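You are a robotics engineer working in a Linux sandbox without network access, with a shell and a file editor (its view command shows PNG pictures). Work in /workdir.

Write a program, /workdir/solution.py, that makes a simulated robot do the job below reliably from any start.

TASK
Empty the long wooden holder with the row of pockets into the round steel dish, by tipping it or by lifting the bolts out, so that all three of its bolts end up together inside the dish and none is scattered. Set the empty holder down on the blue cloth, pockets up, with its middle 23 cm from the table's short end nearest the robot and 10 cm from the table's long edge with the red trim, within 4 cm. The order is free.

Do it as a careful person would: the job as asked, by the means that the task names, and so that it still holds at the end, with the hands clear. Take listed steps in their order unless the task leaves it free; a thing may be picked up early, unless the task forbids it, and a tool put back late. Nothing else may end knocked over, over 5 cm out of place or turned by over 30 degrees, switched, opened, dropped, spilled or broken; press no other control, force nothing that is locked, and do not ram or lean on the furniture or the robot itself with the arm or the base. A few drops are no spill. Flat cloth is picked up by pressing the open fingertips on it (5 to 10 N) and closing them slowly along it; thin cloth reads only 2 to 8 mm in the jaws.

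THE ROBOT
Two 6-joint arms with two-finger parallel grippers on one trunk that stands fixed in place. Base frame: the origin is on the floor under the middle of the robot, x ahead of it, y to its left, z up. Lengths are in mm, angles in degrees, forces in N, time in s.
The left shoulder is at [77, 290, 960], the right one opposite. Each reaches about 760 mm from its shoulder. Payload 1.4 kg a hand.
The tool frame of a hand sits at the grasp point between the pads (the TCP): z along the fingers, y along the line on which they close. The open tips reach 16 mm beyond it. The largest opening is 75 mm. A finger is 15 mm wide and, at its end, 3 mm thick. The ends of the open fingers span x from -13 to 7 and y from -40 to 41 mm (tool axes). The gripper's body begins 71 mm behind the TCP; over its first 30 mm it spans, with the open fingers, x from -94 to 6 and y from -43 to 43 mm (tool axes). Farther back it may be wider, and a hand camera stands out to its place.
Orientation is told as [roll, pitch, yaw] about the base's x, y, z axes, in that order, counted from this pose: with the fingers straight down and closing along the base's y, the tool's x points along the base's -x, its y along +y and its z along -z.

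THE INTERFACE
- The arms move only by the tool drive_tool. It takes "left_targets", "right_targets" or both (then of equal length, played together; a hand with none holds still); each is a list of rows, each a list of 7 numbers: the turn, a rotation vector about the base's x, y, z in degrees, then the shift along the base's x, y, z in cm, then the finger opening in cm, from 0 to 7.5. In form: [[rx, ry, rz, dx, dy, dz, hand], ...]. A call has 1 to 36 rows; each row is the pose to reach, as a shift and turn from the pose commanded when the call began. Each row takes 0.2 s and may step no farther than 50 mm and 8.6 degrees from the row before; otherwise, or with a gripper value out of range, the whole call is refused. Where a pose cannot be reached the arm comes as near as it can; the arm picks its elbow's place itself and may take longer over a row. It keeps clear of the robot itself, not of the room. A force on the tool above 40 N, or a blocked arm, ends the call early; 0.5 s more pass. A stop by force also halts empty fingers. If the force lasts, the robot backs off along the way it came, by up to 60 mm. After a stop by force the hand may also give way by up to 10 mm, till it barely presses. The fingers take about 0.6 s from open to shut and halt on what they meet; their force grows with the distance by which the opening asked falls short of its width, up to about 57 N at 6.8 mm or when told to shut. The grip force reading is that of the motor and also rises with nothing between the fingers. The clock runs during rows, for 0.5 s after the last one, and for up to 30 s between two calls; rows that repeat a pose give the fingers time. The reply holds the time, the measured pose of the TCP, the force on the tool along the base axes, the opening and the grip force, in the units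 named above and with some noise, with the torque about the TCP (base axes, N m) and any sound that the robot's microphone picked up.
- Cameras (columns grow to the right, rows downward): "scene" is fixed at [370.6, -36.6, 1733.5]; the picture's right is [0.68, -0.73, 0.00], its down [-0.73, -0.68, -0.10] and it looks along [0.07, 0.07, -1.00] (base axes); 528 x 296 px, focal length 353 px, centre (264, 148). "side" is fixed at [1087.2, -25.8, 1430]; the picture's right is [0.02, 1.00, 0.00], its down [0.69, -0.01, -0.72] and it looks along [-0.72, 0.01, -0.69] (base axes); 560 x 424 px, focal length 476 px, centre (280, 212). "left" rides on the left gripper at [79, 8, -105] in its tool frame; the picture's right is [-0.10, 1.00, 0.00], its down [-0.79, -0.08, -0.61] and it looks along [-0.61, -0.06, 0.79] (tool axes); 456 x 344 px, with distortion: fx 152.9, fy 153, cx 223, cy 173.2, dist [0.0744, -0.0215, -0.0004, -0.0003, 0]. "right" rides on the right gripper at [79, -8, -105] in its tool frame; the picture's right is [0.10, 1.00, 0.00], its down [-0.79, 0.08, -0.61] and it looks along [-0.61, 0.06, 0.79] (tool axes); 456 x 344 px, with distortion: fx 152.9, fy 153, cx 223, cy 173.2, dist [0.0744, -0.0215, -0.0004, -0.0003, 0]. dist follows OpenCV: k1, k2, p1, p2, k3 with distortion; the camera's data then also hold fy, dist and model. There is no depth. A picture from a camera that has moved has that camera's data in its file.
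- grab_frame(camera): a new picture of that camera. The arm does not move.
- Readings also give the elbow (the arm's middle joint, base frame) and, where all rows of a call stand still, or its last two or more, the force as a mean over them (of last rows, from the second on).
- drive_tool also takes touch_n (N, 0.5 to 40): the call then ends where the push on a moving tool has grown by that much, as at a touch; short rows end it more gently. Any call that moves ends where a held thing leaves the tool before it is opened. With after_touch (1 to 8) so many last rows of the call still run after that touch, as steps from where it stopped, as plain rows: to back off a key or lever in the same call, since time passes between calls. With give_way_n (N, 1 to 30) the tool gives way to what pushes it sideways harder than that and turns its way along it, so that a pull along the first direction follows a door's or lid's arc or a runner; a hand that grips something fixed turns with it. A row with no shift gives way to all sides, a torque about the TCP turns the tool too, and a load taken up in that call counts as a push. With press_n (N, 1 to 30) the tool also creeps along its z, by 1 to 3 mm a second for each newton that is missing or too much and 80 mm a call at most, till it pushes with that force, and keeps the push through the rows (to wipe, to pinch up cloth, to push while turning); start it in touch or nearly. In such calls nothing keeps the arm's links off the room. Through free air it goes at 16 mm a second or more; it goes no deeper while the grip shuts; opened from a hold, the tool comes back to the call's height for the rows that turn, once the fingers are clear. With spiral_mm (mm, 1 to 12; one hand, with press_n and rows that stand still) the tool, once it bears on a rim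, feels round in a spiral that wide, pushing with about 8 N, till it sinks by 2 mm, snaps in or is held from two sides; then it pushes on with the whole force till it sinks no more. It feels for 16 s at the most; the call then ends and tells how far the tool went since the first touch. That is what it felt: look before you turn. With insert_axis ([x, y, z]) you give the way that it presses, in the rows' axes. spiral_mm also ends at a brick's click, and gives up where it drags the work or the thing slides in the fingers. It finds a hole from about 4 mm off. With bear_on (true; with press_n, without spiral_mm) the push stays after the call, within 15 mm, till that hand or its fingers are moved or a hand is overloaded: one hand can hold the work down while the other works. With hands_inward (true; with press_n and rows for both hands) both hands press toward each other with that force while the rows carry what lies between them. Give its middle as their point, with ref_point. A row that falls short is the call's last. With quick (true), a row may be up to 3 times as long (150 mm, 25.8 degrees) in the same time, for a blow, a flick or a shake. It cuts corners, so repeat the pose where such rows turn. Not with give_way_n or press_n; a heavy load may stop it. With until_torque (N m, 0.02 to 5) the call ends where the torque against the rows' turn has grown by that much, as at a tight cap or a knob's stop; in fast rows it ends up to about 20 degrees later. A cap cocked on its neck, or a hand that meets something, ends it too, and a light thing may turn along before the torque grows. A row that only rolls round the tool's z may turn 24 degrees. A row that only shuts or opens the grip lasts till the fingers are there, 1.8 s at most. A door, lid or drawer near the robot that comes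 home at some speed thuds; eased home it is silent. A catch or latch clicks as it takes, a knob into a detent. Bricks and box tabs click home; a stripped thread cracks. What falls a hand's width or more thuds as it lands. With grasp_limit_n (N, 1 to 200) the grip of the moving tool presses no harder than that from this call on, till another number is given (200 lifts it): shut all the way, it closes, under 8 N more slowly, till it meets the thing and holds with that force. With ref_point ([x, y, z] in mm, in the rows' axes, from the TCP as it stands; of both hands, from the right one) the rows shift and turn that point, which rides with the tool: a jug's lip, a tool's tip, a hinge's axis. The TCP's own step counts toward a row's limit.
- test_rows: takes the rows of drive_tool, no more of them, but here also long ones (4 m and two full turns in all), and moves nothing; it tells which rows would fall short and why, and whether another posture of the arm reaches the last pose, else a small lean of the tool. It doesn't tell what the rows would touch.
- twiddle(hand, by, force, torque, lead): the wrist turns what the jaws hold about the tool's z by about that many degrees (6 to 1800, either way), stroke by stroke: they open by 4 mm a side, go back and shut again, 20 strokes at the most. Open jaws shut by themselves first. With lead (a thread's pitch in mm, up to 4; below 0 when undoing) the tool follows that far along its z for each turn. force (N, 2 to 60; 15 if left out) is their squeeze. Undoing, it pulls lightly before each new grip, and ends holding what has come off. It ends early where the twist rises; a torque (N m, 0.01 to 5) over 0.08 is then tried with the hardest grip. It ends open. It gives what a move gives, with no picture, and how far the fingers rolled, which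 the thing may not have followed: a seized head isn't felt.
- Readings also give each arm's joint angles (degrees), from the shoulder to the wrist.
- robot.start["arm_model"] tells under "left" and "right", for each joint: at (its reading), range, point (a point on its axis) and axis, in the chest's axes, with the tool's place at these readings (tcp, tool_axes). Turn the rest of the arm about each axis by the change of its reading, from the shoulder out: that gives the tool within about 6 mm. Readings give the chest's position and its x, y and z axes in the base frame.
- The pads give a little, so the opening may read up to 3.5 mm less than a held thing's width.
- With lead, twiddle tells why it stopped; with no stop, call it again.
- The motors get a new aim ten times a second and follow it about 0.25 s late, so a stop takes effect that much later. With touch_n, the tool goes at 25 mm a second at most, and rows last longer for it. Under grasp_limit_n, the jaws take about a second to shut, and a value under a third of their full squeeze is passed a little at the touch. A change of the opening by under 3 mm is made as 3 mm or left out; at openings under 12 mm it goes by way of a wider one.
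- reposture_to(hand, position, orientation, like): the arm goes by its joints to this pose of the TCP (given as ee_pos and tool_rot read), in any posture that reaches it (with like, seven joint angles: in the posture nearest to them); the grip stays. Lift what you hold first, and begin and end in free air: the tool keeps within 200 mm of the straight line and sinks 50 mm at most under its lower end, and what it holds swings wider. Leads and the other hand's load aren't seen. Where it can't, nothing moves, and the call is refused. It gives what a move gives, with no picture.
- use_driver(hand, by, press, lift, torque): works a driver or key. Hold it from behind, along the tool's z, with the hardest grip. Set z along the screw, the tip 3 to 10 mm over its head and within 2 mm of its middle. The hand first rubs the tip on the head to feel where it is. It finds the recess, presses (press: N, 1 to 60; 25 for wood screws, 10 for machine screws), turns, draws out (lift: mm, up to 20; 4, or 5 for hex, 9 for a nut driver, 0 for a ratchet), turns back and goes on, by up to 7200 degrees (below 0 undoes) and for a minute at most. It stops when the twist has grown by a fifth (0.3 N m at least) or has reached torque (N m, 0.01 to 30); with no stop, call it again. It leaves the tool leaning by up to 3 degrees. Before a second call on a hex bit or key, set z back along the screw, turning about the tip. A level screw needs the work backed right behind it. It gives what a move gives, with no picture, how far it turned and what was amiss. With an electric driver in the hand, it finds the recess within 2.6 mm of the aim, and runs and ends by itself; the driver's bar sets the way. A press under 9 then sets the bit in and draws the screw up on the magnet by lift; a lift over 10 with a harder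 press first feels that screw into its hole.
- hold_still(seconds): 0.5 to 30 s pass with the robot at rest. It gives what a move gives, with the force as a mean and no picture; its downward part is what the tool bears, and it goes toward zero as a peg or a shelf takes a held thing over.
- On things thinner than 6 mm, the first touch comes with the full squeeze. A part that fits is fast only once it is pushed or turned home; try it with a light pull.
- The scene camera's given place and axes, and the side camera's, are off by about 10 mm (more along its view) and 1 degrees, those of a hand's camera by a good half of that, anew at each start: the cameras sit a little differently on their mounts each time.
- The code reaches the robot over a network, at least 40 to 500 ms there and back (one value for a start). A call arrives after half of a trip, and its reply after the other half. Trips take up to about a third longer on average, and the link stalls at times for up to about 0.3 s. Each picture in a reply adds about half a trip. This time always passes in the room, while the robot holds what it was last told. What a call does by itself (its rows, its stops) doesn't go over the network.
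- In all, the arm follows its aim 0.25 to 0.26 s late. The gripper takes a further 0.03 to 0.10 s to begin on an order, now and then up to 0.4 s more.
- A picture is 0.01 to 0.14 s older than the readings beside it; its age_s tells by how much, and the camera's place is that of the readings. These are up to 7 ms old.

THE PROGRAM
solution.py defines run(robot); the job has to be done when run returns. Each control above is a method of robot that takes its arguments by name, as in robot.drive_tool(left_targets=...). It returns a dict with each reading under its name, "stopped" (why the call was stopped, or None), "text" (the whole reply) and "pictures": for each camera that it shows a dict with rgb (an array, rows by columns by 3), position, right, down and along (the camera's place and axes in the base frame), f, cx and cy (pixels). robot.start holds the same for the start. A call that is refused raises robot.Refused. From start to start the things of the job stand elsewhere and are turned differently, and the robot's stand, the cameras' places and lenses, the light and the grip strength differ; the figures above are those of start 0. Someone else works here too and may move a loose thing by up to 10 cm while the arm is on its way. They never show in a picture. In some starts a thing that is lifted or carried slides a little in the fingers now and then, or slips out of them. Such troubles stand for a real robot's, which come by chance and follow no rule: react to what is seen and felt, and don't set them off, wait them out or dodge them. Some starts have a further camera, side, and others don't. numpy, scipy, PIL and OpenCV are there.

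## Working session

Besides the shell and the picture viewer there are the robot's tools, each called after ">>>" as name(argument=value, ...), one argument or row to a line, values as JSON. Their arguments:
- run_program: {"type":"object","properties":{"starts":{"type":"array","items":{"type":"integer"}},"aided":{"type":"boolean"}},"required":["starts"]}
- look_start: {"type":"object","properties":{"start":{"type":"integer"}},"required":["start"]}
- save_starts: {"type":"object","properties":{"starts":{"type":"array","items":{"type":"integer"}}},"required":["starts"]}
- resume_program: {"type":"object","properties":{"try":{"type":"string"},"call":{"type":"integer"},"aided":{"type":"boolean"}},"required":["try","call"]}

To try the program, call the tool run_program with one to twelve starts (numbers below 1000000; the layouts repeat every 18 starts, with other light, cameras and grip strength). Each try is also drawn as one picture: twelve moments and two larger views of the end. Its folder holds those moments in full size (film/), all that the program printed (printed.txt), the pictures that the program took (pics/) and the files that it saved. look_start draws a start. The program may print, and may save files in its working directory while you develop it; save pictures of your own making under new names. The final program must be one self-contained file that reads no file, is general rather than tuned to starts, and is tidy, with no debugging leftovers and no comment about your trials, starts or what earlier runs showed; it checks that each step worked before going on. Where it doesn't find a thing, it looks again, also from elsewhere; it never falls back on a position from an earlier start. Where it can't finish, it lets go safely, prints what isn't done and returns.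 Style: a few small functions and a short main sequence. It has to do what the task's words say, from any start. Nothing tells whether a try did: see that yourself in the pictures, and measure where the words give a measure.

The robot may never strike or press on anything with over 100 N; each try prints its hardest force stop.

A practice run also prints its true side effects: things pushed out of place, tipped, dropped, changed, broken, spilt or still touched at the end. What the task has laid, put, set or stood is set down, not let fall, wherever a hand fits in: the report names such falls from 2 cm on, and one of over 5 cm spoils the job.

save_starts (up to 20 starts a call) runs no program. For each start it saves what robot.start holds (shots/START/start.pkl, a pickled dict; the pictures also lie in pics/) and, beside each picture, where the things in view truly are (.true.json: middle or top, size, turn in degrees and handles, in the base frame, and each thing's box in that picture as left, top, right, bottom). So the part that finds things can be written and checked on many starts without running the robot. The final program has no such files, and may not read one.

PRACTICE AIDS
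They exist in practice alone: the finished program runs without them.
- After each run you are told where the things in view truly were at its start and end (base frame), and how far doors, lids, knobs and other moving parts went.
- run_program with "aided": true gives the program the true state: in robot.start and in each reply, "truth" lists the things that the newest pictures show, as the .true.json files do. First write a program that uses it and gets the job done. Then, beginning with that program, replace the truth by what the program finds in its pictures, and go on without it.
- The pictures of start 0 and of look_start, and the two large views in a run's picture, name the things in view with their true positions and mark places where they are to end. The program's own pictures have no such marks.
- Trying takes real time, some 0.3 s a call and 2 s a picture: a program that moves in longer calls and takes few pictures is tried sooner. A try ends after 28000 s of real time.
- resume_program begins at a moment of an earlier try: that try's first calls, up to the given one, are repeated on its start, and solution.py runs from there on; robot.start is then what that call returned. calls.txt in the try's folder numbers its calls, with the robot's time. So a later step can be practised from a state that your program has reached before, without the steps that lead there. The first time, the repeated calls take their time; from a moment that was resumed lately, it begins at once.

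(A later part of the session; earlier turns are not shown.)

```bash
cd /workdir; ls; ls runs dev src; wc -l src/*; cat src/a_head.py src/b_see.py
```

```text
__pycache__
dev
pics
runs
shots
solution.py
src
start0
dev:
base.py
build.sh
kin.py
mont.py
probe2.py
probe_head.py
reach.py
rep.py
sc0.png
sc1.png
sd.png
summ.py
t_fing.py
t_fing2.py
t_hand.py
t_ik.py
t_occ.py
t_plan.py
t_scene.py
tri.py
z.png
z_dev.py

runs:
002_start2
003_start0
004_start13
004_start2
005_start13
005_start7
007_start0
007_start3
008_start0
008_start3
009_start0
009_start1
009_start11
009_start13
009_start2
009_start5
009_start6
009_start9
010_start1
010_start13
010_start40
010_start43
010_start44
010_start46

src:
a_head.py
b_see.py
c_arm.py
d_plan.py
e_job.py
  108 src/a_head.py
  339 src/b_see.py
  157 src/c_arm.py
  185 src/d_plan.py
  197 src/e_job.py
  986 total
"""Lift the three bolts out of the wooden holder into the steel dish, then set the holder down at its place.

Lengths are in mm and angles in degrees, in the robot's base frame, unless said otherwise.
The fixed cameras find the table, the holder and the dish; the hand's camera then measures each
thing against the fingers just before they go down to it.
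"""
from dataclasses import dataclass
from itertools import product

import cv2
import numpy as np
from scipy.ndimage import map_coordinates
from scipy.spatial.transform import Rotation

TABLE_Z = 760.0
GOAL_FROM_END, GOAL_FROM_TRIM = 230.0, 100.0
HOLDER_L, HOLDER_W, HOLDER_H = 320.0, 70.0, 24.0
POCKET_PITCH, POCKET_W, POCKET_DEPTH = 50.0, 14.0, 12.0
POCKETS = POCKET_PITCH * (np.arange(6) - 2.5)
BOLTS, BOLT_L, BOLT_R = 3, 65.0, 6.0
BOLT_TOP = HOLDER_H - POCKET_DEPTH + BOLT_L
DISH_R, DISH_FLOOR_R, DISH_H, DISH_FLOOR_H = 73.5, 60.0, 41.0, 13.0
OPEN, TIP = 75.0, 16.0
UP = np.array([0.0, 0.0, 1.0])
DOWN = np.diag([-1.0, 1.0, -1.0])


class Trouble(Exception):
    """A step did not work out as planned."""


# ---------------------------------------------------------------- geometry

def turn(vector):
    """Rotation matrix (or a stack of them) of a rotation vector in degrees."""
    return Rotation.from_rotvec(np.array(vector, float), degrees=True).as_matrix()


def turn_vector(matrix):
    return Rotation.from_matrix(matrix).as_rotvec(degrees=True)


def heading(vector):
    return np.degrees(np.arctan2(vector[..., 1], vector[..., 0]))


def wrap(angle, period=360.0):
    return (angle + period / 2) % period - period / 2


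def length(vectors):
    return np.linalg.norm(vectors, axis=-1)


def line(a, b, n):
    return np.linspace(np.array(a, float), np.array(b, float), n)


@dataclass
class Place:
    """Where a thing stands: the middle of its foot and its turn about the vertical."""
    at: np.ndarray
    yaw: float = 0.0

    @property
    def axes(self):
        return turn(self.yaw * UP)

    def world(self, points):
        return np.asarray(points, float) @ self.axes.T + self.at

    def local(self, points):
        return (points - self.at) @ self.axes

    def shifted(self, by):
        return Place(self.world(by), self.yaw)


def hand_parts(opening):
    """The hand in its tool frame, as stacks of rectangles (z, x from, x to, y from, y to)."""
    finger = [(TIP, -10, 3), (-14, -42, 8), (-44, -80, 22), (-52, -94, 25), (-72, -94, 25)]
    half = opening / 2
    fingers = [[(z, x, 7, s * half, s * (half + t)) for z, x, t in finger] for s in (-1, 1)]
    body = [(-67, -94, 7, -46, 46), (-104, -94, 7, -46, 46)]
    wrist = [(-104, -78, -10, -34, 34), (-200, -78, -10, -34, 34)]
    bracket = [(-116, -10, 70, -14, 14), (-134, -10, 70, -14, 14)]
    camera = [(-96, 68, 102, -22, 22), (-132, 68, 102, -22, 22)]
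    return [np.array(part, float) for part in (*fingers, body, wrist, bracket, camera)]


def outline(rectangle, spacing=np.inf):
    z, x0, x1, y0, y1 = rectangle
    corners = np.array([(x0, y0, z), (x1, y0, z), (x1, y1, z), (x0, y1, z)])
    sides = zip(corners, np.roll(corners, -1, 0))
    return np.vstack([line(a, b, 2 + int(length(b - a) / spacing))[:-1] for a, b in sides])


def hand_points(opening, parts=slice(None), spacing=12.0):
    """Points on the surface of the hand (fingers first), in its tool frame."""
    points = []
    for part in hand_parts(opening)[parts]:
        z, x0, x1, y0, y1 = part[0]
        points.append(outline((z, x0 * 0.7 + x1 * 0.3, x0 * 0.3 + x1 * 0.7, y0 * 0.7 + y1 * 0.3, y0 * 0.3 + y1 * 0.7), 20))
        for a, b in zip(part, part[1:]):
            points += [outline(r, spacing) for r in line(a, b, 2 + int((a[0] - b[0]) / spacing))]
    return np.unique(np.vstack(points).round(), axis=0)


# ---------------------------------------------------------------- seeing

def smooth(image, sigma):
    return cv2.GaussianBlur(image.astype(np.float32), (0, 0), sigma)


def ramp(value, low, high):
    return np.clip((value - low) / (high - low), 0, 1)


class View:
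    """A picture and its camera. A hand's camera may truly be turned about the fingertips by `lean`."""

    def __init__(self, picture):
        self.picture = picture
        self.eye = self.pivot = np.array(picture["position"], float)
        self.axes = np.array([picture[k] for k in ("right", "down", "along")], float)
        self.lean = np.zeros(3)
        self.on_hand = False
        self.rgb = smooth(picture["rgb"], 0.6)
        log = np.log(self.rgb + 10)
        self.light = log.mean(2)
        self.warm = log[..., 0] - log[..., 2]
        self.red = log[..., 0] - 2 * log[..., 1] + log[..., 2]
        self.blue = self.rgb[..., 2] - 0.5 * self.rgb[..., 0]
        self.free = np.ones(self.light.shape, np.float32)

    def mount(self, tcp, tool, opening, lean):
        """Tell the view that it rides on this hand, and blank out what the hand hides."""
        self.pivot, self.lean, self.on_hand = tcp, np.array(lean, float), True
        for part in hand_parts(opening)[:3]:
            for a, b in zip(part, part[1:]):
                pixels = self.project(np.vstack([outline(a), outline(b)]) @ tool.T + tcp, np.zeros(3))
                pixels = pixels[np.isfinite(pixels[:, 0])]
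                cv2.fillConvexPoly(self.free, cv2.convexHull(pixels.round().astype(np.int32)), 0)
        self.free[int(self.project(tool @ [7, 0, -80] + tcp, np.zeros(3))[1]):] = 0
        self.free = cv2.erode(self.free, np.ones((5, 5)))

    def project(self, points, lean=None):
        p = self.picture
        lean = turn(self.lean if lean is None else lean)
        v = ((points - self.pivot) @ lean + self.pivot - self.eye) @ self.axes.T
        x, y = np.moveaxis(v[..., :2] / np.where(v[..., 2:] > 5, v[..., 2:], np.nan), -1, 0)
        k1, k2, p1, p2, k3 = p.get("dist", np.zeros(5))
        r2 = np.where(x * x + y * y < 4, x * x + y * y, np.nan)
        gain = 1 + r2 * (k1 + r2 * (k2 + r2 * k3))
        u = x * gain + 2 * p1 * x * y + p2 * (r2 + 2 * x * x)
        w = y * gain + 2 * p2 * x * y + p1 * (r2 + 2 * y * y)
        return np.stack([p["cx"] + p["f"] * u, p["cy"] + p.get("fy", p["f"]) * w], -1)

    def read(self, image, pixels):
        """The image's values at these pixels; NaN where they are hidden or outside of it."""
        where = np.moveaxis(np.nan_to_num(pixels, nan=-9.0), -1, 0)[::-1]
        free = map_coordinates(self.free, where, order=1) > 0.99
        return np.where(free, map_coordinates(image, where, order=1), np.nan)

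    def from_above(self, image, grid):
        return self.read(image, self.project(grid))

    def cloth_warmth(self, grid):
        warm, light = self.from_above(self.warm, grid), self.from_above(self.light, grid)
        if np.isfinite(warm).sum() < 200:
            raise Trouble("the table is out of sight")
        return np.percentile(warm[light >= np.nanmedian(light)], 30)


def level_grid(place, height, xs, ys, cell):
    x, y = np.meshgrid(np.arange(*xs, cell), np.arange(*ys, cell))
    return place.world(np.stack([x, y, np.full(x.shape, float(height))], -1))


def kernel_mean(image, kernel):
    """Mean of the known values under the kernel at each cell, and the share of them that is known."""
    kernel = (kernel / kernel.sum()).astype(np.float32)
    total, known = (cv2.filter2D(a.astype(np.float32), -1, kernel, borderType=cv2.BORDER_CONSTANT)
                    for a in (np.nan_to_num(image), np.isfinite(image)))
    return total / np.maximum(known, 0.05), known


def find_steps(view, image, pixels, normals, reach, least):
    """How far along each normal the image steps down most steeply; NaN where it does not."""
    t = np.arange(-reach - 1.5, reach + 1.6, 0.5)
    profile = view.read(image, pixels[:, None] + t[:, None] * normals[:, None])
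    drop, t = profile[:, :-4] - profile[:, 4:], t[2:-2]
    peak = (drop[:, 1:-1] >= drop[:, :-2]) & (drop[:, 1:-1] >= drop[:, 2:]) & (drop[:, 1:-1] > least)
    merit = np.where(peak, np.minimum(drop[:, 1:-1], 4 * least) * np.exp(-(t[1:-1] / reach) ** 2 / 2), 0)
    rows, k = np.arange(len(drop)), merit.argmax(1) + 1
    a, b, c = drop[rows, k - 1], drop[rows, k], drop[rows, k + 1]
    return np.where(merit.max(1) > 0, t[k] + 0.25 * (c - a) / np.maximum(2 * b - a - c, 1e-6), np.nan)


def fit_edges(view, edges, project, start, spread, reaches):
    """Lay a model's edges on the picture's. Returns its parameters and the share of edge points met.

    `edges` lists (points, outward directions, image, least step, farthest search in pixels);
    `project(points, parameters)` gives their pixels, and `spread` is the parameters' uncertainty.
    """
    x, spread = np.array(start, float), np.array(spread, float)
    points, outward = (np.vstack([e[k] for e in edges]) for k in (0, 1))
    along = np.vstack([e[5] for e in edges])
    groups = np.split(np.arange(len(points)), np.cumsum([len(e[0]) for e in edges])[:-1])
    for reach in reaches:
        pixels = project(points, x)
        normals = (project(points + along, x) - pixels)[:, ::-1] * [1, -1]
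        normals *= np.sign(((project(points + outward, x) - pixels) * normals).sum(1))[:, None]
        normals /= np.maximum(length(normals), 1e-9)[:, None]
        step = np.full(len(points), np.nan)
        for (_, _, image, least, farthest, _), g in zip(edges, groups):
            if reach <= farthest:
                step[g] = find_steps(view, image, pixels[g], normals[g], reach, least)
        slope = np.stack([((project(points, x + 0.01 * d) - pixels) * normals).sum(1) * 100
                          for d in np.diag(spread)], 1)
        ok = np.isfinite(step) & np.isfinite(slope).all(1)
        slope, off, change = slope[ok], (x - start) / spread, np.zeros(len(x))
        for scale in (reach, reach / 2, reach / 4, reach / 4):
            weight = 0.5 / (1 + ((step[ok] - slope @ change) / scale) ** 2) ** 2 / max(1, scale)
            change = np.linalg.solve(slope.T * weight @ slope + np.eye(len(x)), slope.T * weight @ step[ok] - off)
        x += change * spread
    visible = np.isfinite(view.read(view.light, pixels))
    met = np.abs(step) < 1.2
    return x, [(met[g].sum(), visible[g].sum()) for g in groups]


def straight_edge(a, b, outward, n):
    points = line(a, b, n + 2)[1:-1]
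    along = (points[-1] - points[0]) / length(points[-1] - points[0])
    return points, np.tile(np.array(outward, float), (n, 1)), np.tile(along, (n, 1))


def edge_group(edges, image, least, farthest=np.inf):
    points, outward, along = (np.vstack(part) for part in zip(*edges))
    return points, outward, image, least, farthest, along


def fit_thing(view, edges, rough, reaches, spread=(8, 2, 3, 3, 3), lean=None):
    """Refine a thing's place; from a hand, also its height and the camera's lean."""
    def project(points, x):
        return view.project(Place(x[:3], x[3]).world(points), x[4:])

    spread = [30, 30, *spread] if view.on_hand else [30, 30, 0.01, 10, 0.01, 0.01, 0.01]
    start = [*rough.at, rough.yaw, *(view.lean if lean is None else lean)]
    x, met = fit_edges(view, edges, project, start, spread, reaches)
    return Place(x[:3], x[3]), x[4:], met


def find_trim(view):
    """Points of the red trim, and a frame on it with x along it and y towards the cloth."""
    grid = level_grid(Place(TABLE_Z * UP), 0, (0, 1100), (-700, 700), 4.0)
    red = (view.from_above(view.red, grid) > 0.35) & (view.from_above(view.warm, grid) > 0.1)
    trim = grid[cv2.morphologyEx(red.astype(np.uint8), cv2.MORPH_OPEN, np.ones((2, 2))) > 0]
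    if len(trim) < 120:
        raise Trouble("the red trim is not in sight")
    dx, dy, x, y = cv2.fitLine(trim[:, :2].astype(np.float32), cv2.DIST_L1, 0, 0.01, 0.01)[:, 0]
    frame = Place(np.array([x, y, TABLE_Z]), heading(np.array([dx, dy])))
    sides = [np.nan_to_num(view.from_above(view.blue, level_grid(frame, 0, (-250, 250), ys, 5.0))).mean()
             for ys in ((25, 150), (-150, -25))]
    frame.yaw += 0 if sides[0] > sides[1] else 180
    return trim[abs(frame.local(trim)[:, 1]) < 25], frame


def find_table(view):
    """The middle of the table's near part, with x along the trim, and the holder's goal on it."""
    trim, frame = find_trim(view)
    ends = np.percentile(frame.local(trim)[:, 0], [0.3, 99.7])

    def cloth(*xs):
        blue = view.from_above(view.blue, level_grid(frame, 0, sorted(xs), (30, 330), 5.0))
        return np.nanmedian(blue) if np.isfinite(blue).mean() > 0.1 else np.nan

    x, way = min(zip(ends, (1, -1)), key=lambda end: length(frame.world([end[0], 0, 0])[:2]))
    rise = cloth(x + 12 * way, x + 50 * way) - np.fmax(*(cloth(x - 12 * way, x - d * way) for d in (50, 300)))
    if not rise > 0.25 * cloth(*ends):
        raise Trouble("the table's end is not in sight")
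    edges = [edge_group([straight_edge((0, 0, 0), (way * 450, 0, 0), (0, -1, 0), 50)], view.red, 0.08),
             edge_group([straight_edge((0, 30, 0), (0, 330, 0), (-way, 0, 0), 40)], view.blue, 0.2 * rise)]
    corner, _, met = fit_thing(view, edges, Place(frame.world([x, -12, 0]), frame.yaw), (8, 6, 4, 3, 2))
    if min(n for n, _ in met) < 12:
        raise Trouble("the table's edges are not clear")
    return (Place(corner.world([way * along, across, 0]), corner.yaw)
            for along, across in ((390, 280), (GOAL_FROM_END, GOAL_FROM_TRIM)))


def search_holder(view, table, yaws):
    """The best match on the table for a wood-coloured bar of the holder's size, turned to one of these headings."""
    cell = 4.0
    grid = level_grid(table, HOLDER_H, (-510, 510), (-400, 400), cell)
    cloth = view.cloth_warmth(grid[40:-40:3, 40:-40:3])
    wood = view.from_above(ramp(view.warm - cloth, 0.25, 0.6) * ramp(view.red, 0.3, 0.15), grid)
    x, y = np.meshgrid(*[np.arange(-50, 51) * cell] * 2)
    best = -np.inf, None
    for yaw in yaws:
        c, s = np.cos(np.radians(yaw - table.yaw)), np.sin(np.radians(yaw - table.yaw))
        out = np.maximum(abs(c * x + s * y) - HOLDER_L / 2, abs(c * y - s * x) - HOLDER_W / 2)
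        inside, known = kernel_mean(wood, out < -2)
        around, known_around = kernel_mean(wood, (out > 6) & (out < 26))
        score = (inside - around) * np.sqrt(np.maximum(np.minimum(known, known_around), 0))
        if score.max() > best[0]:
            best = score.max(), Place(grid.reshape(-1, 3)[score.argmax()] - HOLDER_H * UP, yaw)
    return best


def holder_edges(view, holder):
    """The holder's outline as this view sees it, and the mouths of its pockets."""
    eye = holder.local(view.eye)
    sides, mouths = [], []
    for normal in np.array([(1.0, 0, 0), (-1, 0, 0), (0, 1, 0), (0, -1, 0)]):
        half, along = np.array([HOLDER_L, HOLDER_W, 0]) / 2, np.cross(UP, normal)
        middle = normal * half + UP * HOLDER_H * ((eye - normal * half) @ normal < 0)
        sides.append(straight_edge(middle - along * half, middle + along * half, normal, 50 if normal[1] else 14))
        for x in POCKETS:
            middle = [x, 0, HOLDER_H] + normal * POCKET_W / 2
            mouths.append(straight_edge(middle - along * POCKET_W / 2, middle + along * POCKET_W / 2, normal, 2))
    return [edge_group(sides, view.warm, 0.12), edge_group(mouths, -view.light, 0.2, 4 * view.on_hand)]


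def search_dish(view, table):
    """The best match on the table for a steel ring of the dish's size."""
    cell = 4.0
    grid = level_grid(table, DISH_H, (-450, 450), (-340, 400), cell)
    cloth = view.cloth_warmth(grid[20:-20:3, 20:-20:3])
    warm, light = view.from_above(view.warm - cloth, grid), view.from_above(view.light, grid)
    angles = np.radians(np.arange(0, 360, 7.5))
    pad = int(DISH_R / cell) + 4
    def ring(image, radius):
        padded = np.pad(image, pad, constant_values=np.nan)
        shifts = (pad + np.c_[np.sin(angles), np.cos(angles)] * radius / cell).round().astype(int)
        return np.array([padded[i:i + image.shape[0], j:j + image.shape[1]] for i, j in shifts])
    inner, outer = ring(warm, DISH_R - 7), ring(warm, DISH_R + 7)
    shade = ring(light, DISH_R + 7) - ring(light, DISH_R - 5)
    rim = np.clip(np.clip((inner - outer) / 0.15, -1, 1) + np.clip(np.abs(shade) / 0.6, 0, 0.5), -1, 1)
    score = np.nan_to_num(rim).mean(0) / np.sqrt(np.maximum(np.isfinite(rim).mean(0), 0.3))
    x, y = np.meshgrid(*[np.arange(-pad, pad + 1) * cell] * 2)
    score -= kernel_mean(ramp(warm, 0.55, 0.75), np.hypot(x, y) < DISH_R)[0]
    return score.max(), Place(grid.reshape(-1, 3)[score.argmax()] - DISH_H * UP)


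def circle_edge(radius, height, n):
    angles = np.linspace(0, 2 * np.pi, n, endpoint=False)
    outward = np.c_[np.cos(angles), np.sin(angles), np.zeros(n)]
    return outward * radius + height * UP, outward, np.cross(UP, outward)


def finger_edges(view, opening):
    """The outlines of the two fingers as the hand's camera sees them, in the tool frame."""
    edges = []
    for side in (-1, 1):
        def point(x, thickness, z):
            return x, side * (opening / 2 + thickness), z
        edges += [straight_edge(point(7, 2.5, 12), point(7, 7, -13), (0, side, 0), 8),
                  straight_edge(point(7, 7, -13), point(7, 23.5, -52), (0, side, 0), 10),
                  straight_edge(point(-9, 0.5, 14), point(-33, 0.5, -20), (0, -side, 0), 10),
                  straight_edge(point(7, 0.6, 14), point(7, 1.8, 14), (1, 0, 1), 3)]
    return [edge_group(edges, -view.light, 0.12)]


def find_camera_shift(view, tcp, tool, opening):
    """How far the hand's camera sits from its stated place, in the tool frame; None if not clear."""
    def project(points, shift):
        return view.project((points - shift) @ tool.T + tcp)

    edges = finger_edges(view, opening)
    fits = [fit_edges(view, edges, project, (0, y, 0), (6, 6, 6), (12, 8, 5, 3, 2, 2)) for y in (0, -5, 5)]
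    shift, [(met, seen)] = max(fits, key=lambda fit: fit[1][0][0])
    return shift if met > 0.7 * seen else None


def on_pockets(view, holder, lean):
    """The holder slid along its length, by half a pitch at most, to where its pockets show darkest."""
    mouths = np.array([(x + dx, y, HOLDER_H) for x, dx, y in product(POCKETS, (-5, 0, 5), (-5, 0, 5))])
    slides = np.outer(np.arange(-25, 26), [1, 0, 0])
    light = view.read(view.light, view.project(holder.world(slides[:, None] + mouths), lean))
    dark = np.nan_to_num(np.nanmedian(light) - light).sum(1) if np.isfinite(light).any() else -abs(slides[:, 0])
    return holder.shifted(slides[dark.argmax()])


def best_fit(fits, least, share, what):
    """Of these fits the one that meets most edges, the first one on a near tie: (place, lean)."""
    def merit(fit):
        met, seen = np.array(fit[2]).T
        good = met.sum() > least and met[0] > share * seen[0]
        return (2.5 * met - 1.5 * seen).sum() + 6 * (fit is fits[0]) if good else -np.inf

    if not any(np.isfinite(merit(fit)) for fit in fits):
        raise Trouble(f"{what} is not in sight")
    return max(fits, key=merit)[:2]


def find_holder(view, table, yaw):
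    """The holder's place in a view of the whole table, with x towards the end nearer to this heading."""
    score, rough = search_holder(view, table, yaw + np.arange(-90, 90, 4.0))
    fits = [fit_thing(view, holder_edges(view, rough), rough, (4, 3, 2, 2))] if score > 0.75 else []
    return best_fit(fits, 35, 0.7, "the holder")[0]


def find_dish(view, table):
    """The dish's place in a view of the whole table."""
    score, place = search_dish(view, table)
    if score < 0.7:
        raise Trouble("the dish is not in sight")
    return place


def measure_holder(view, table, believed):
    """The holder's place in a close view from a hand, and that view's lean."""
    yaws, fits = believed.yaw + np.arange(-24, 25, 4.0), []
    for rough in [believed] + [search_holder(view, table.shifted(rise * UP), yaws)[1] for rise in (0, -9, 9)]:
        place, lean, _ = fit_thing(view, holder_edges(view, rough), rough, (16, 12, 9, 7, 5))
        place = on_pockets(view, place, lean)
        for k in round(place.local(rough.at)[0] / POCKET_PITCH) + np.array([0, -1, 1]):
            guess = place.shifted([k * POCKET_PITCH, 0, 0])
            fits.append(fit_thing(view, holder_edges(view, guess), guess, (4, 3, 2, 2), lean=lean))
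    return best_fit(fits, 35, 0.62, "the holder")


def measure_dish(view, table, believed):
    """The dish's place in a close view from a hand, and that view's lean."""
    roughs = []
    for rise in np.outer((0, 9, -9, 18), UP):
        roughs += [believed.shifted(rise), search_dish(view, table.shifted(rise))[1]]
    rim = [edge_group([circle_edge(DISH_R, DISH_H, 72)], view.warm, 0.04)]
    fits = [fit_thing(view, rim, rough, (12, 9, 7, 5, 4, 3, 2, 2), (6, 0.01, 2, 2, 0.01)) for rough in roughs]
    return best_fit(fits, 25, 0.65, "the dish")


def bolt_signs(view, holder):
    """For each pocket, how much bare metal shows where a bolt standing in it would be."""
    top = view.from_above(view.rgb[..., 1], level_grid(holder, HOLDER_H, (-150, 150), (-28, 28), 4.0))
    tint = view.from_above(view.rgb[..., 2], level_grid(holder, HOLDER_H, (-150, 150), (-28, 28), 4.0)) / top
    metal = (view.rgb[..., 2] - np.nanmedian(tint) * view.rgb[..., 1]) / np.nanmedian(top)
    eye, signs = holder.local(view.eye), []
    for x in POCKETS:
        points = np.array(list(product(x + np.arange(-5, 6, 2.5), np.arange(-5, 6, 2.5), range(35, 80, 5))), float)
        behind = points + (points - eye) * ((points[:, 2:] - HOLDER_H) / (eye[2] - points[:, 2:]))
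        over_wood = (abs(behind[:, :2]) < [HOLDER_L / 2 - 7, HOLDER_W / 2 - 7]).all(1)
        values = np.nan_to_num(view.from_above(metal, holder.world(points[over_wood])))
        signs.append(np.sort(np.r_[values, np.zeros(10)])[-10:].mean())
    return np.array(signs)
```

```bash
cd /workdir; cat src/c_arm.py src/d_plan.py
```

```text
# ---------------------------------------------------------------- moving

def angle_about(axis, a, b):
    """The turn about the axis that brings the direction a nearest to b."""
    dot = lambda u, v: (u * v).sum(-1)
    return np.degrees(np.arctan2(dot(axis, np.cross(a, b)), dot(a, b) - dot(a, axis) * dot(b, axis)))


def apply(matrices, vectors):
    return (matrices @ vectors[..., None])[..., 0]


class Arm:
    """One arm: its kinematics, its moves and its camera. Poses are (TCP, tool axes as columns)."""

    PARKED = np.array([-45.0, 0, 100, 70, 90, 0])
    FRICTION_LAG = np.array([0.12, 0.7, 0.45, 0.35, 0.3, 0.28])

    def __init__(self, robot, side):
        self.robot, self.side, self.reply = robot, side, robot.start
        model = robot.start["arm_model"][side]
        chest, origin = np.array(robot.start["chest axes"]).T, np.array(robot.start["chest position"])
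        self.joints = length(np.array(model["axis"])) > 0.5
        self.home, self.limits = (np.array(model[k])[self.joints] for k in ("at", "range"))
        self.points = np.array(model["point"])[self.joints] @ chest.T + origin
        self.axes = np.array(model["axis"])[self.joints] @ chest.T
        self.axes /= length(self.axes)[:, None]
        self.tcp = chest @ model["tcp"] + origin
        self.tool = Rotation.from_matrix(chest @ np.array(model["tool_axes"]).T).as_matrix()
        self.aim, self.sag, self.opening = self.home, np.zeros(6), OPEN
        self.lean, self.camera_shifts = np.zeros(3), []

    def pose_at(self, q):
        q = np.asarray(q) - self.home
        p, tool = self.tcp, self.tool
        for k in range(5, -1, -1):
            joint = turn(q[..., k, None] * self.axes[k])
            p, tool = self.points[k] + apply(joint, p - self.points[k]), joint @ tool
        return p, tool

    def solve(self, p, tool):
        """Joint angles that bring the true hand to these poses, and their room to the limits (< 0: none)."""
        base, shoulder, elbow, fore, _, hand = self.points
        swing, pitch, _, _, side, roll = self.axes
        wrist = hand + roll * ((self.points[4] - hand) @ roll)
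        change = turn(-self.lean) @ tool @ self.tool.T
        target = p + apply(change, wrist - self.tcp)
        q1 = angle_about(swing, wrist - base, target - base)
        back = turn(-q1[..., None] * swing)
        change, target = back @ change, base + apply(back, target - base)
        pointing = apply(change, roll)
        slope = angle_about(pitch, np.cross(pitch, roll), np.cross(pitch, pointing))
        tipped = turn(slope[..., None] * pitch)
        q5 = angle_about(apply(tipped, side), apply(tipped, roll), pointing)
        q6 = angle_about(pointing, apply(tipped, side), apply(change, side))
        span = target + apply(tipped, fore - wrist) - shoulder
        upper, lower = elbow - shoulder, fore - elbow
        cosine = (length(span) ** 2 - upper @ upper - lower @ lower) / (2 * length(upper) * length(lower))
        bend, bend_now = np.degrees(np.arccos(np.clip(cosine, -1, 1))), angle_about(pitch, upper, lower)
        q3 = np.sign(bend_now) * bend - bend_now
        q2 = angle_about(pitch, upper + apply(turn(q3[..., None] * pitch), lower), span)
        q = self.home + np.stack([q1, q2, q3, slope - q2 - q3, q5, q6], -1)
        q = self.limits.mean(1) + wrap(q - self.limits.mean(1))
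        room = np.minimum(q - self.limits[:, 0], self.limits[:, 1] - q).min(-1)
        return q, np.minimum(room, (bend - 8) / 2)

    def reading(self, name):
        return self.reply[f"{self.side}_{name}"]

    @property
    def pose_read(self):
        tool = Rotation.from_euler("xyz", self.reading("tool_rot"), degrees=True).as_matrix() @ DOWN
        return np.array(self.reading("ee_pos")), tool

    @property
    def pose(self):
        p, tool = self.pose_read
        return p, turn(self.lean) @ tool

    @property
    def q(self):
        return np.array(self.reading("joint angles"))[self.joints]

    @property
    def parked(self):
        return abs(self.aim - self.PARKED).max() < 2

    def holds(self, widths):
        return widths[0] < self.reading("width") < widths[1] and self.reading("grip_force") > 8

    def play(self, path):
        """Send these joint angles as rows. Raises Trouble where the robot ends the move early."""
        for k in range(0, len(path), 36):
            (p0, tool0), (p, tool) = self.pose_at(self.aim), self.pose_at(path[k:k + 36])
            rows = np.c_[turn_vector(tool @ tool0.T), (p - p0) / 10, np.full(len(p), self.opening / 10)]
            try:
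                self.reply = self.robot.drive_tool(**{f"{self.side}_targets": rows.round(3).tolist()})
            except self.robot.Refused as why:
                raise Trouble(f"a move was refused: {why}")
            self.aim = path[k:k + 36][-1]
            if self.reply["stopped"] or abs(self.q - self.aim).max() > 8:
                self.aim = self.q
                raise Trouble(f"a move ended early: {self.reply['stopped']}")

    def follow(self, path, speed=30.0, lead=0.0):
        """Go along joint angles, starting and ending gently, at up to `speed` mm a row."""
        path = np.clip(path + lead, self.limits[:, 0] + 0.7, self.limits[:, 1] - 0.7)
        path = np.vstack([self.aim, path])
        p, tool = self.pose_at(path)
        turned = length(turn_vector(tool[1:] @ tool[:-1].transpose(0, 2, 1)))
        effort = np.maximum(length(np.diff(p, axis=0)) / speed, turned / min(7.5, speed / 3.5))
        done = np.r_[0, np.cumsum(np.maximum(effort, abs(np.diff(path, axis=0)).max(1) / 8) + 1e-6)]
        n = int(done[-1]) + 3
        pace = np.minimum(np.minimum(np.arange(1, n + 1), np.arange(n, 0, -1)) / 3, 1)
        marks = np.r_[np.cumsum(pace) / pace.sum(), 1] * done[-1]
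        self.play(np.stack([np.interp(marks, done, joint) for joint in path.T], 1))

    def reach(self, p, tool):
        q, room = self.solve(p, tool)
        if np.min(room) < -2:
            raise Trouble("out of reach")
        return q

    def go(self, p, tool, speed=12.0, within=np.inf, loaded=False):
        """Take the hand straight to a pose, leading the joints by their friction, and settle within so many mm.

        When loaded, the joints keep the extra lead that the last move needed.
        """
        goal, self.sag = self.reach(p, tool), self.sag * loaded
        for last_try in (False, False, True):
            p0, tool0 = self.pose
            part = np.linspace(0, 1, 9)[1:, None]
            path, room = self.solve(p0 + part * (p - p0), turn(part * turn_vector(tool @ tool0.T)) @ tool0)
            path = path if room.min() > 0 else self.q + part * (goal - self.q)
            self.follow(path, speed, self.FRICTION_LAG * np.tanh((goal - self.q) / 0.3) + self.sag)
            if last_try or length((self.pose[0] - p) * [1, 1, 0.7]) < within:
                return
            self.sag = np.clip(self.sag + 0.7 * (goal - self.q), -2.5, 2.5)

    def grip(self, opening):
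        self.opening = opening
        self.play(np.tile(self.aim, (3, 1)))

    def look(self):
        """A picture from the hand's camera, whose place on the hand is checked against the fingers in it."""
        picture = self.robot.grab_frame(camera=self.side)["pictures"][self.side]
        (tcp, tool), width = self.pose_read, self.reading("width")
        view = View(picture)
        if width > 30 and self.opening > 30 and len(self.camera_shifts) < 7:
            shift = find_camera_shift(view, tcp, tool, width)
            self.camera_shifts += [] if shift is None else [shift]
        if self.camera_shifts:
            view.eye = view.eye + tool @ np.median(self.camera_shifts, 0)
        view.mount(tcp, tool, width, self.lean)
        return view


# ---------------------------------------------------------------- planning

BOLT_OPENING, RELEASE_OPENING = 40.0, 22.0
BOLT_HOLD = 12.0            # the TCP takes a standing bolt this far below its top
HOLDER_HOLD = 21.5          # the TCP takes the holder this far above the cloth
ENTRY_ROLL = 14.0           # the hand goes over the holder leaning this much, one finger first
CARRY = 20.0                # the holder is carried this high
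CLEARANCE = 45.0            # the hand passes this far over things that its own camera has not measured


class Ground:
    """A map of how high things stand on the table, with a margin around them."""

    CELL, XS, YS = 2.5, (0, 1100), (-650, 650)

    def __init__(self, dish=None, bolts=(), floor=HOLDER_H + 6, margin=7.0):
        grid = level_grid(Place(np.zeros(3)), 0, self.XS, self.YS, self.CELL)[..., :2]
        self.height = np.full(grid.shape[:2], TABLE_Z + floor)
        if dish:
            r = length(grid - dish.at[:2])
            bowl = dish.at[2] + np.interp(r + margin, [DISH_FLOOR_R, DISH_R], [DISH_FLOOR_H, DISH_H + 1])
            self.height = np.where(r < DISH_R + 2 + margin, bowl, self.height)
        for top in bolts:
            self.height[length(grid - top[:2]) < BOLT_R + 4 + margin] = top[2]

    def headroom(self, points, p, tool):
        """For each pose, the least height of these tool points over what stands under them."""
        world = (points @ np.swapaxes(tool, -1, -2) + p[..., None, :]).astype(np.float32)
        column = np.clip((world[..., 0] - self.XS[0]) / self.CELL + 0.5, 0, self.height.shape[1] - 1)
        row = np.clip((world[..., 1] - self.YS[0]) / self.CELL + 0.5, 0, self.height.shape[0] - 1)
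        return (world[..., 2] - self.height[row.astype(int), column.astype(int)]).min(-1)


@dataclass
class Plan:
    cost: float
    arm: Arm
    p: np.ndarray
    tool: np.ndarray
    side: int = 0


def choices(*ranges):
    return np.array(list(product(*ranges)), float).T


def hand_axes(yaw, lean, roll=0.0):
    """Tool axes: rolled about the fingers, leant forward (the camera's side sinks), then turned to a heading."""
    about = lambda angle, axis: turn(np.multiply.outer(angle, axis))
    return about(yaw, UP) @ about(lean, [0, -1, 0]) @ about(roll, UP) @ DOWN


def strain(arm, *poses):
    """A cost for the least room that the joints have in these poses; infinite where one is out of reach."""
    room = np.min([arm.solve(p, tool)[1] for p, tool in poses], 0)
    return np.where(room > 2.5, 1.5 * np.maximum(10 - room, 0), np.inf)


def detour(arm, p, tool):
    return 0.15 * abs(arm.solve(p, tool)[0] - arm.q).max(-1)


def cheapest(plans, what):
    plans = [plan for plan in plans if np.isfinite(plan.cost)]
    if not plans:
        raise Trouble(f"{what} is out of reach")
    return min(plans, key=lambda plan: plan.cost)


def before(p, tool, extra=0.0):
    """The pose above and behind a grasp from which the hand looks at it."""
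    return p + (25 + extra) * UP - (35 + extra) * tool[..., 2], tool


def bolt_points(ends):
    """Points on the surface of the bolt with these two ends."""
    return (line(*ends, 8)[:, None] + BOLT_R * np.vstack([np.eye(3), -np.eye(3)])).reshape(-1, 3)


def over_dish(p, tool, ends, dish):
    """The point above p at which the hand and the bolt in it are well over the dish's rim."""
    lowest = np.minimum((tool[..., 2, :] @ ends.T).min(-1) - BOLT_R, -TIP)
    return p * [1, 1, 0] + np.multiply.outer(np.maximum(dish.at[2] + DISH_H + CLEARANCE - lowest, p[..., 2] + 30), UP)


def plan_release(arm, ends, dish, ground, stay=False):
    """Where to let go of a bolt (its ends in the tool frame) so that it lands well inside the dish, from low down."""
    outward = Place(dish.at, heading(dish.at - arm.points[0]))
    yaw, lean, roll, ahead, across = choices((-15, 0, 15), range(25, 76, 5), (-108, -95, -80, -65, 65, 80, 95, 108),
                                             (-24, -12, 0, 12), (-14, 0, 14))
    tool = hand_axes(outward.yaw + yaw, lean, roll)
    centre, half = tool @ ends.mean(0), tool @ (ends[1] - ends[0]) / 2
    half *= np.where(half[:, 2:] > 0, -1, 1)
    flat = half * [1, 1, 0] / np.maximum(length(half[:, :2]), 1e-6)[:, None]
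    rest = outward.world(np.c_[ahead, across, np.full(len(ahead), DISH_FLOOR_H + BOLT_R)])
    p = rest + flat * (BOLT_L / 2 - 3) + 4 * UP - half - centre
    ok = np.isfinite(strain(arm, (p + 15 * UP, tool)))
    if not ok.any():
        return Plan(np.inf, arm, p[0], tool[0])
    p, tool, centre, rest, ahead, across = (a[ok] for a in (p, tool, centre, rest, ahead, across))
    p[:, 2] += np.maximum(8 - ground.headroom(hand_points(RELEASE_OPENING), p, tool), 0)
    fall = (p + centre - rest)[:, 2]
    cost = fall + 0.25 * abs(ahead) + 0.15 * abs(across) + np.where(fall < 38, 0, np.inf)
    cost += strain(arm, (p, tool), (over_dish(p, tool, ends, dish), tool)) + stay * detour(arm, p, tool)
    k = cost.argmin()
    return Plan(cost[k], arm, p[k], tool[k])


def plan_bolt_grasp(arms, ends, dish, ground, stay=False):
    """How to take the standing bolt with these ends (top first), so that the same hand can lay it in the dish."""
    plans, yaw = [], np.arange(0, 360, 10.0)
    for arm, lean in product(arms, (0.0, 10.0, 20.0, 30.0, 38.0, 46.0)):
        tool = hand_axes(yaw, lean)
        p = ends[0] - BOLT_HOLD * UP + 3 * tool[..., 0]
        cost = strain(arm, (p, tool), (p + 35 * UP, tool), before(p, tool)) + 0.3 * lean
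        cost += 2 * np.maximum(12 - ground.headroom(hand_points(BOLT_OPENING), p, tool), 0) ** 1.5
        if np.isfinite(cost).any():
            release = plan_release(arm, (ends - p[0]) @ tool[0], dish, ground)
            swing = abs(arm.solve(p, tool)[0] - arm.solve(release.p, release.tool)[0]).max(1)
            cost += release.cost + 0.03 * swing + stay * detour(arm, p, tool)
            plans.append(Plan(cost.min(), arm, p[cost.argmin()], tool[cost.argmin()]))
    return cheapest(plans, "a bolt or the dish")


def entry_poses(p, tool, side):
    """In the holder's frame: the hand's way from above the holder to the grasp (p, tool).

    The holder is almost as wide as the jaws open. So the hand leans to one side, the lower finger
    goes down beside the holder and up to its side, and only then the other finger swings down.
    """
    side = np.asarray(side, float)[..., None]
    leaning = turn(-side * ENTRY_ROLL * [1, 0, 0]) @ tool
    finger = side * np.sign(tool[..., 1, 1:2]) * [0, OPEN / 2 + 0.5, 0] + [0, 0, TIP]
    tip = (p + apply(tool, finger)) * [1, 0, 0]

    def tip_at(gap, height, axes):
        return tip + side * [0, HOLDER_W / 2 + gap, 0] + height * UP - apply(axes, finger), axes

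    return [tip_at(8, HOLDER_H + 16, leaning), tip_at(8, HOLDER_H - 12, leaning),
            tip_at(-2.5, HOLDER_H - 12, leaning), tip_at(-2, HOLDER_HOLD - TIP * -tool[..., 2, 2:], tool)]


def in_world(place, p, tool):
    return place.world(p), place.axes @ tool


def plan_holder_grasp(arms, holder, goal, dish, stay=False):
    """How to take the holder across its width, in its own frame, so that the same hand can set it at the goal."""
    flip, lean, roll, offset, side = choices((0, 180), range(-30, 41, 5), (-8, 0, 8),
                                             (0, -12, 12, -25, 25, -45, 45, -75, 75, -105, 105, -135, 135), (-1, 1))
    upright = hand_axes(flip, lean)
    tool = turn(np.outer(roll, [1, 0, 0])) @ upright
    p = np.outer(offset, [1, 0, 0]) + (HOLDER_HOLD + abs(roll) / 2)[:, None] * UP
    way = [in_world(holder, *pose) for pose in [before(p, tool), *entry_poses(p, tool, side)]]
    carried = [in_world(place, p + height * UP, upright) for place in (holder, goal) for height in (0, CARRY)]
    fingers, rest, plans = hand_points(OPEN, slice(2)), hand_points(OPEN, slice(2, None)), []
    low, high = Ground(dish, floor=-10, margin=4), Ground(dish)
    for arm in arms:
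        cost = strain(arm, *way, *carried) + 0.25 * abs(lean) + 0.5 * abs(offset) + 2 * abs(roll)
        cost += stay * detour(arm, *way[0]) + np.where(side * roll > 0, np.inf, 0)
        ok = np.isfinite(cost)
        for at, axes in [*way[2:], carried[2]] if ok.any() else []:
            room = np.minimum(low.headroom(fingers, at[ok], axes[ok]), high.headroom(rest, at[ok], axes[ok]))
            cost[ok] += 3 * np.maximum(4 - room, 0)
        k = cost.argmin()
        plans.append(Plan(cost[k], arm, p[k], tool[k], side[k]))
    return cheapest(plans, "the holder")


def travel(arm, goal, ground, load=np.zeros((0, 3))):
    """Swing the joints to these angles, raising the shoulder on the way as far as needed to pass over things."""
    points, start = np.vstack([hand_points(arm.opening), load]), arm.aim
    part = np.linspace(0, 1, 41)[:, None]
    hump = np.minimum(np.minimum(part, 1 - part) / 0.15, 1) * [0, -1, 0, 0, 0, 0]
    part = ramp(part, 0.08, 0.92)
    level = arm.pose_at(start + part * (goal - start))[0][:, :2]
    for rise in range(0, 40, 2):
        path = start + part * (goal - start) + rise * hump
        room = ground.headroom(points, *arm.pose_at(path))
        needed = np.minimum(*(room[end] - 5 + 0.6 * length(level - level[end]) for end in (0, -1)))
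        if (room > np.minimum(needed, CLEARANCE - 5)).all():
            return arm.follow(path[1:], 40, arm.FRICTION_LAG * np.tanh(path[-1] - path[-5]) * part[1:])
    raise Trouble("there is no free way for the arm")
```

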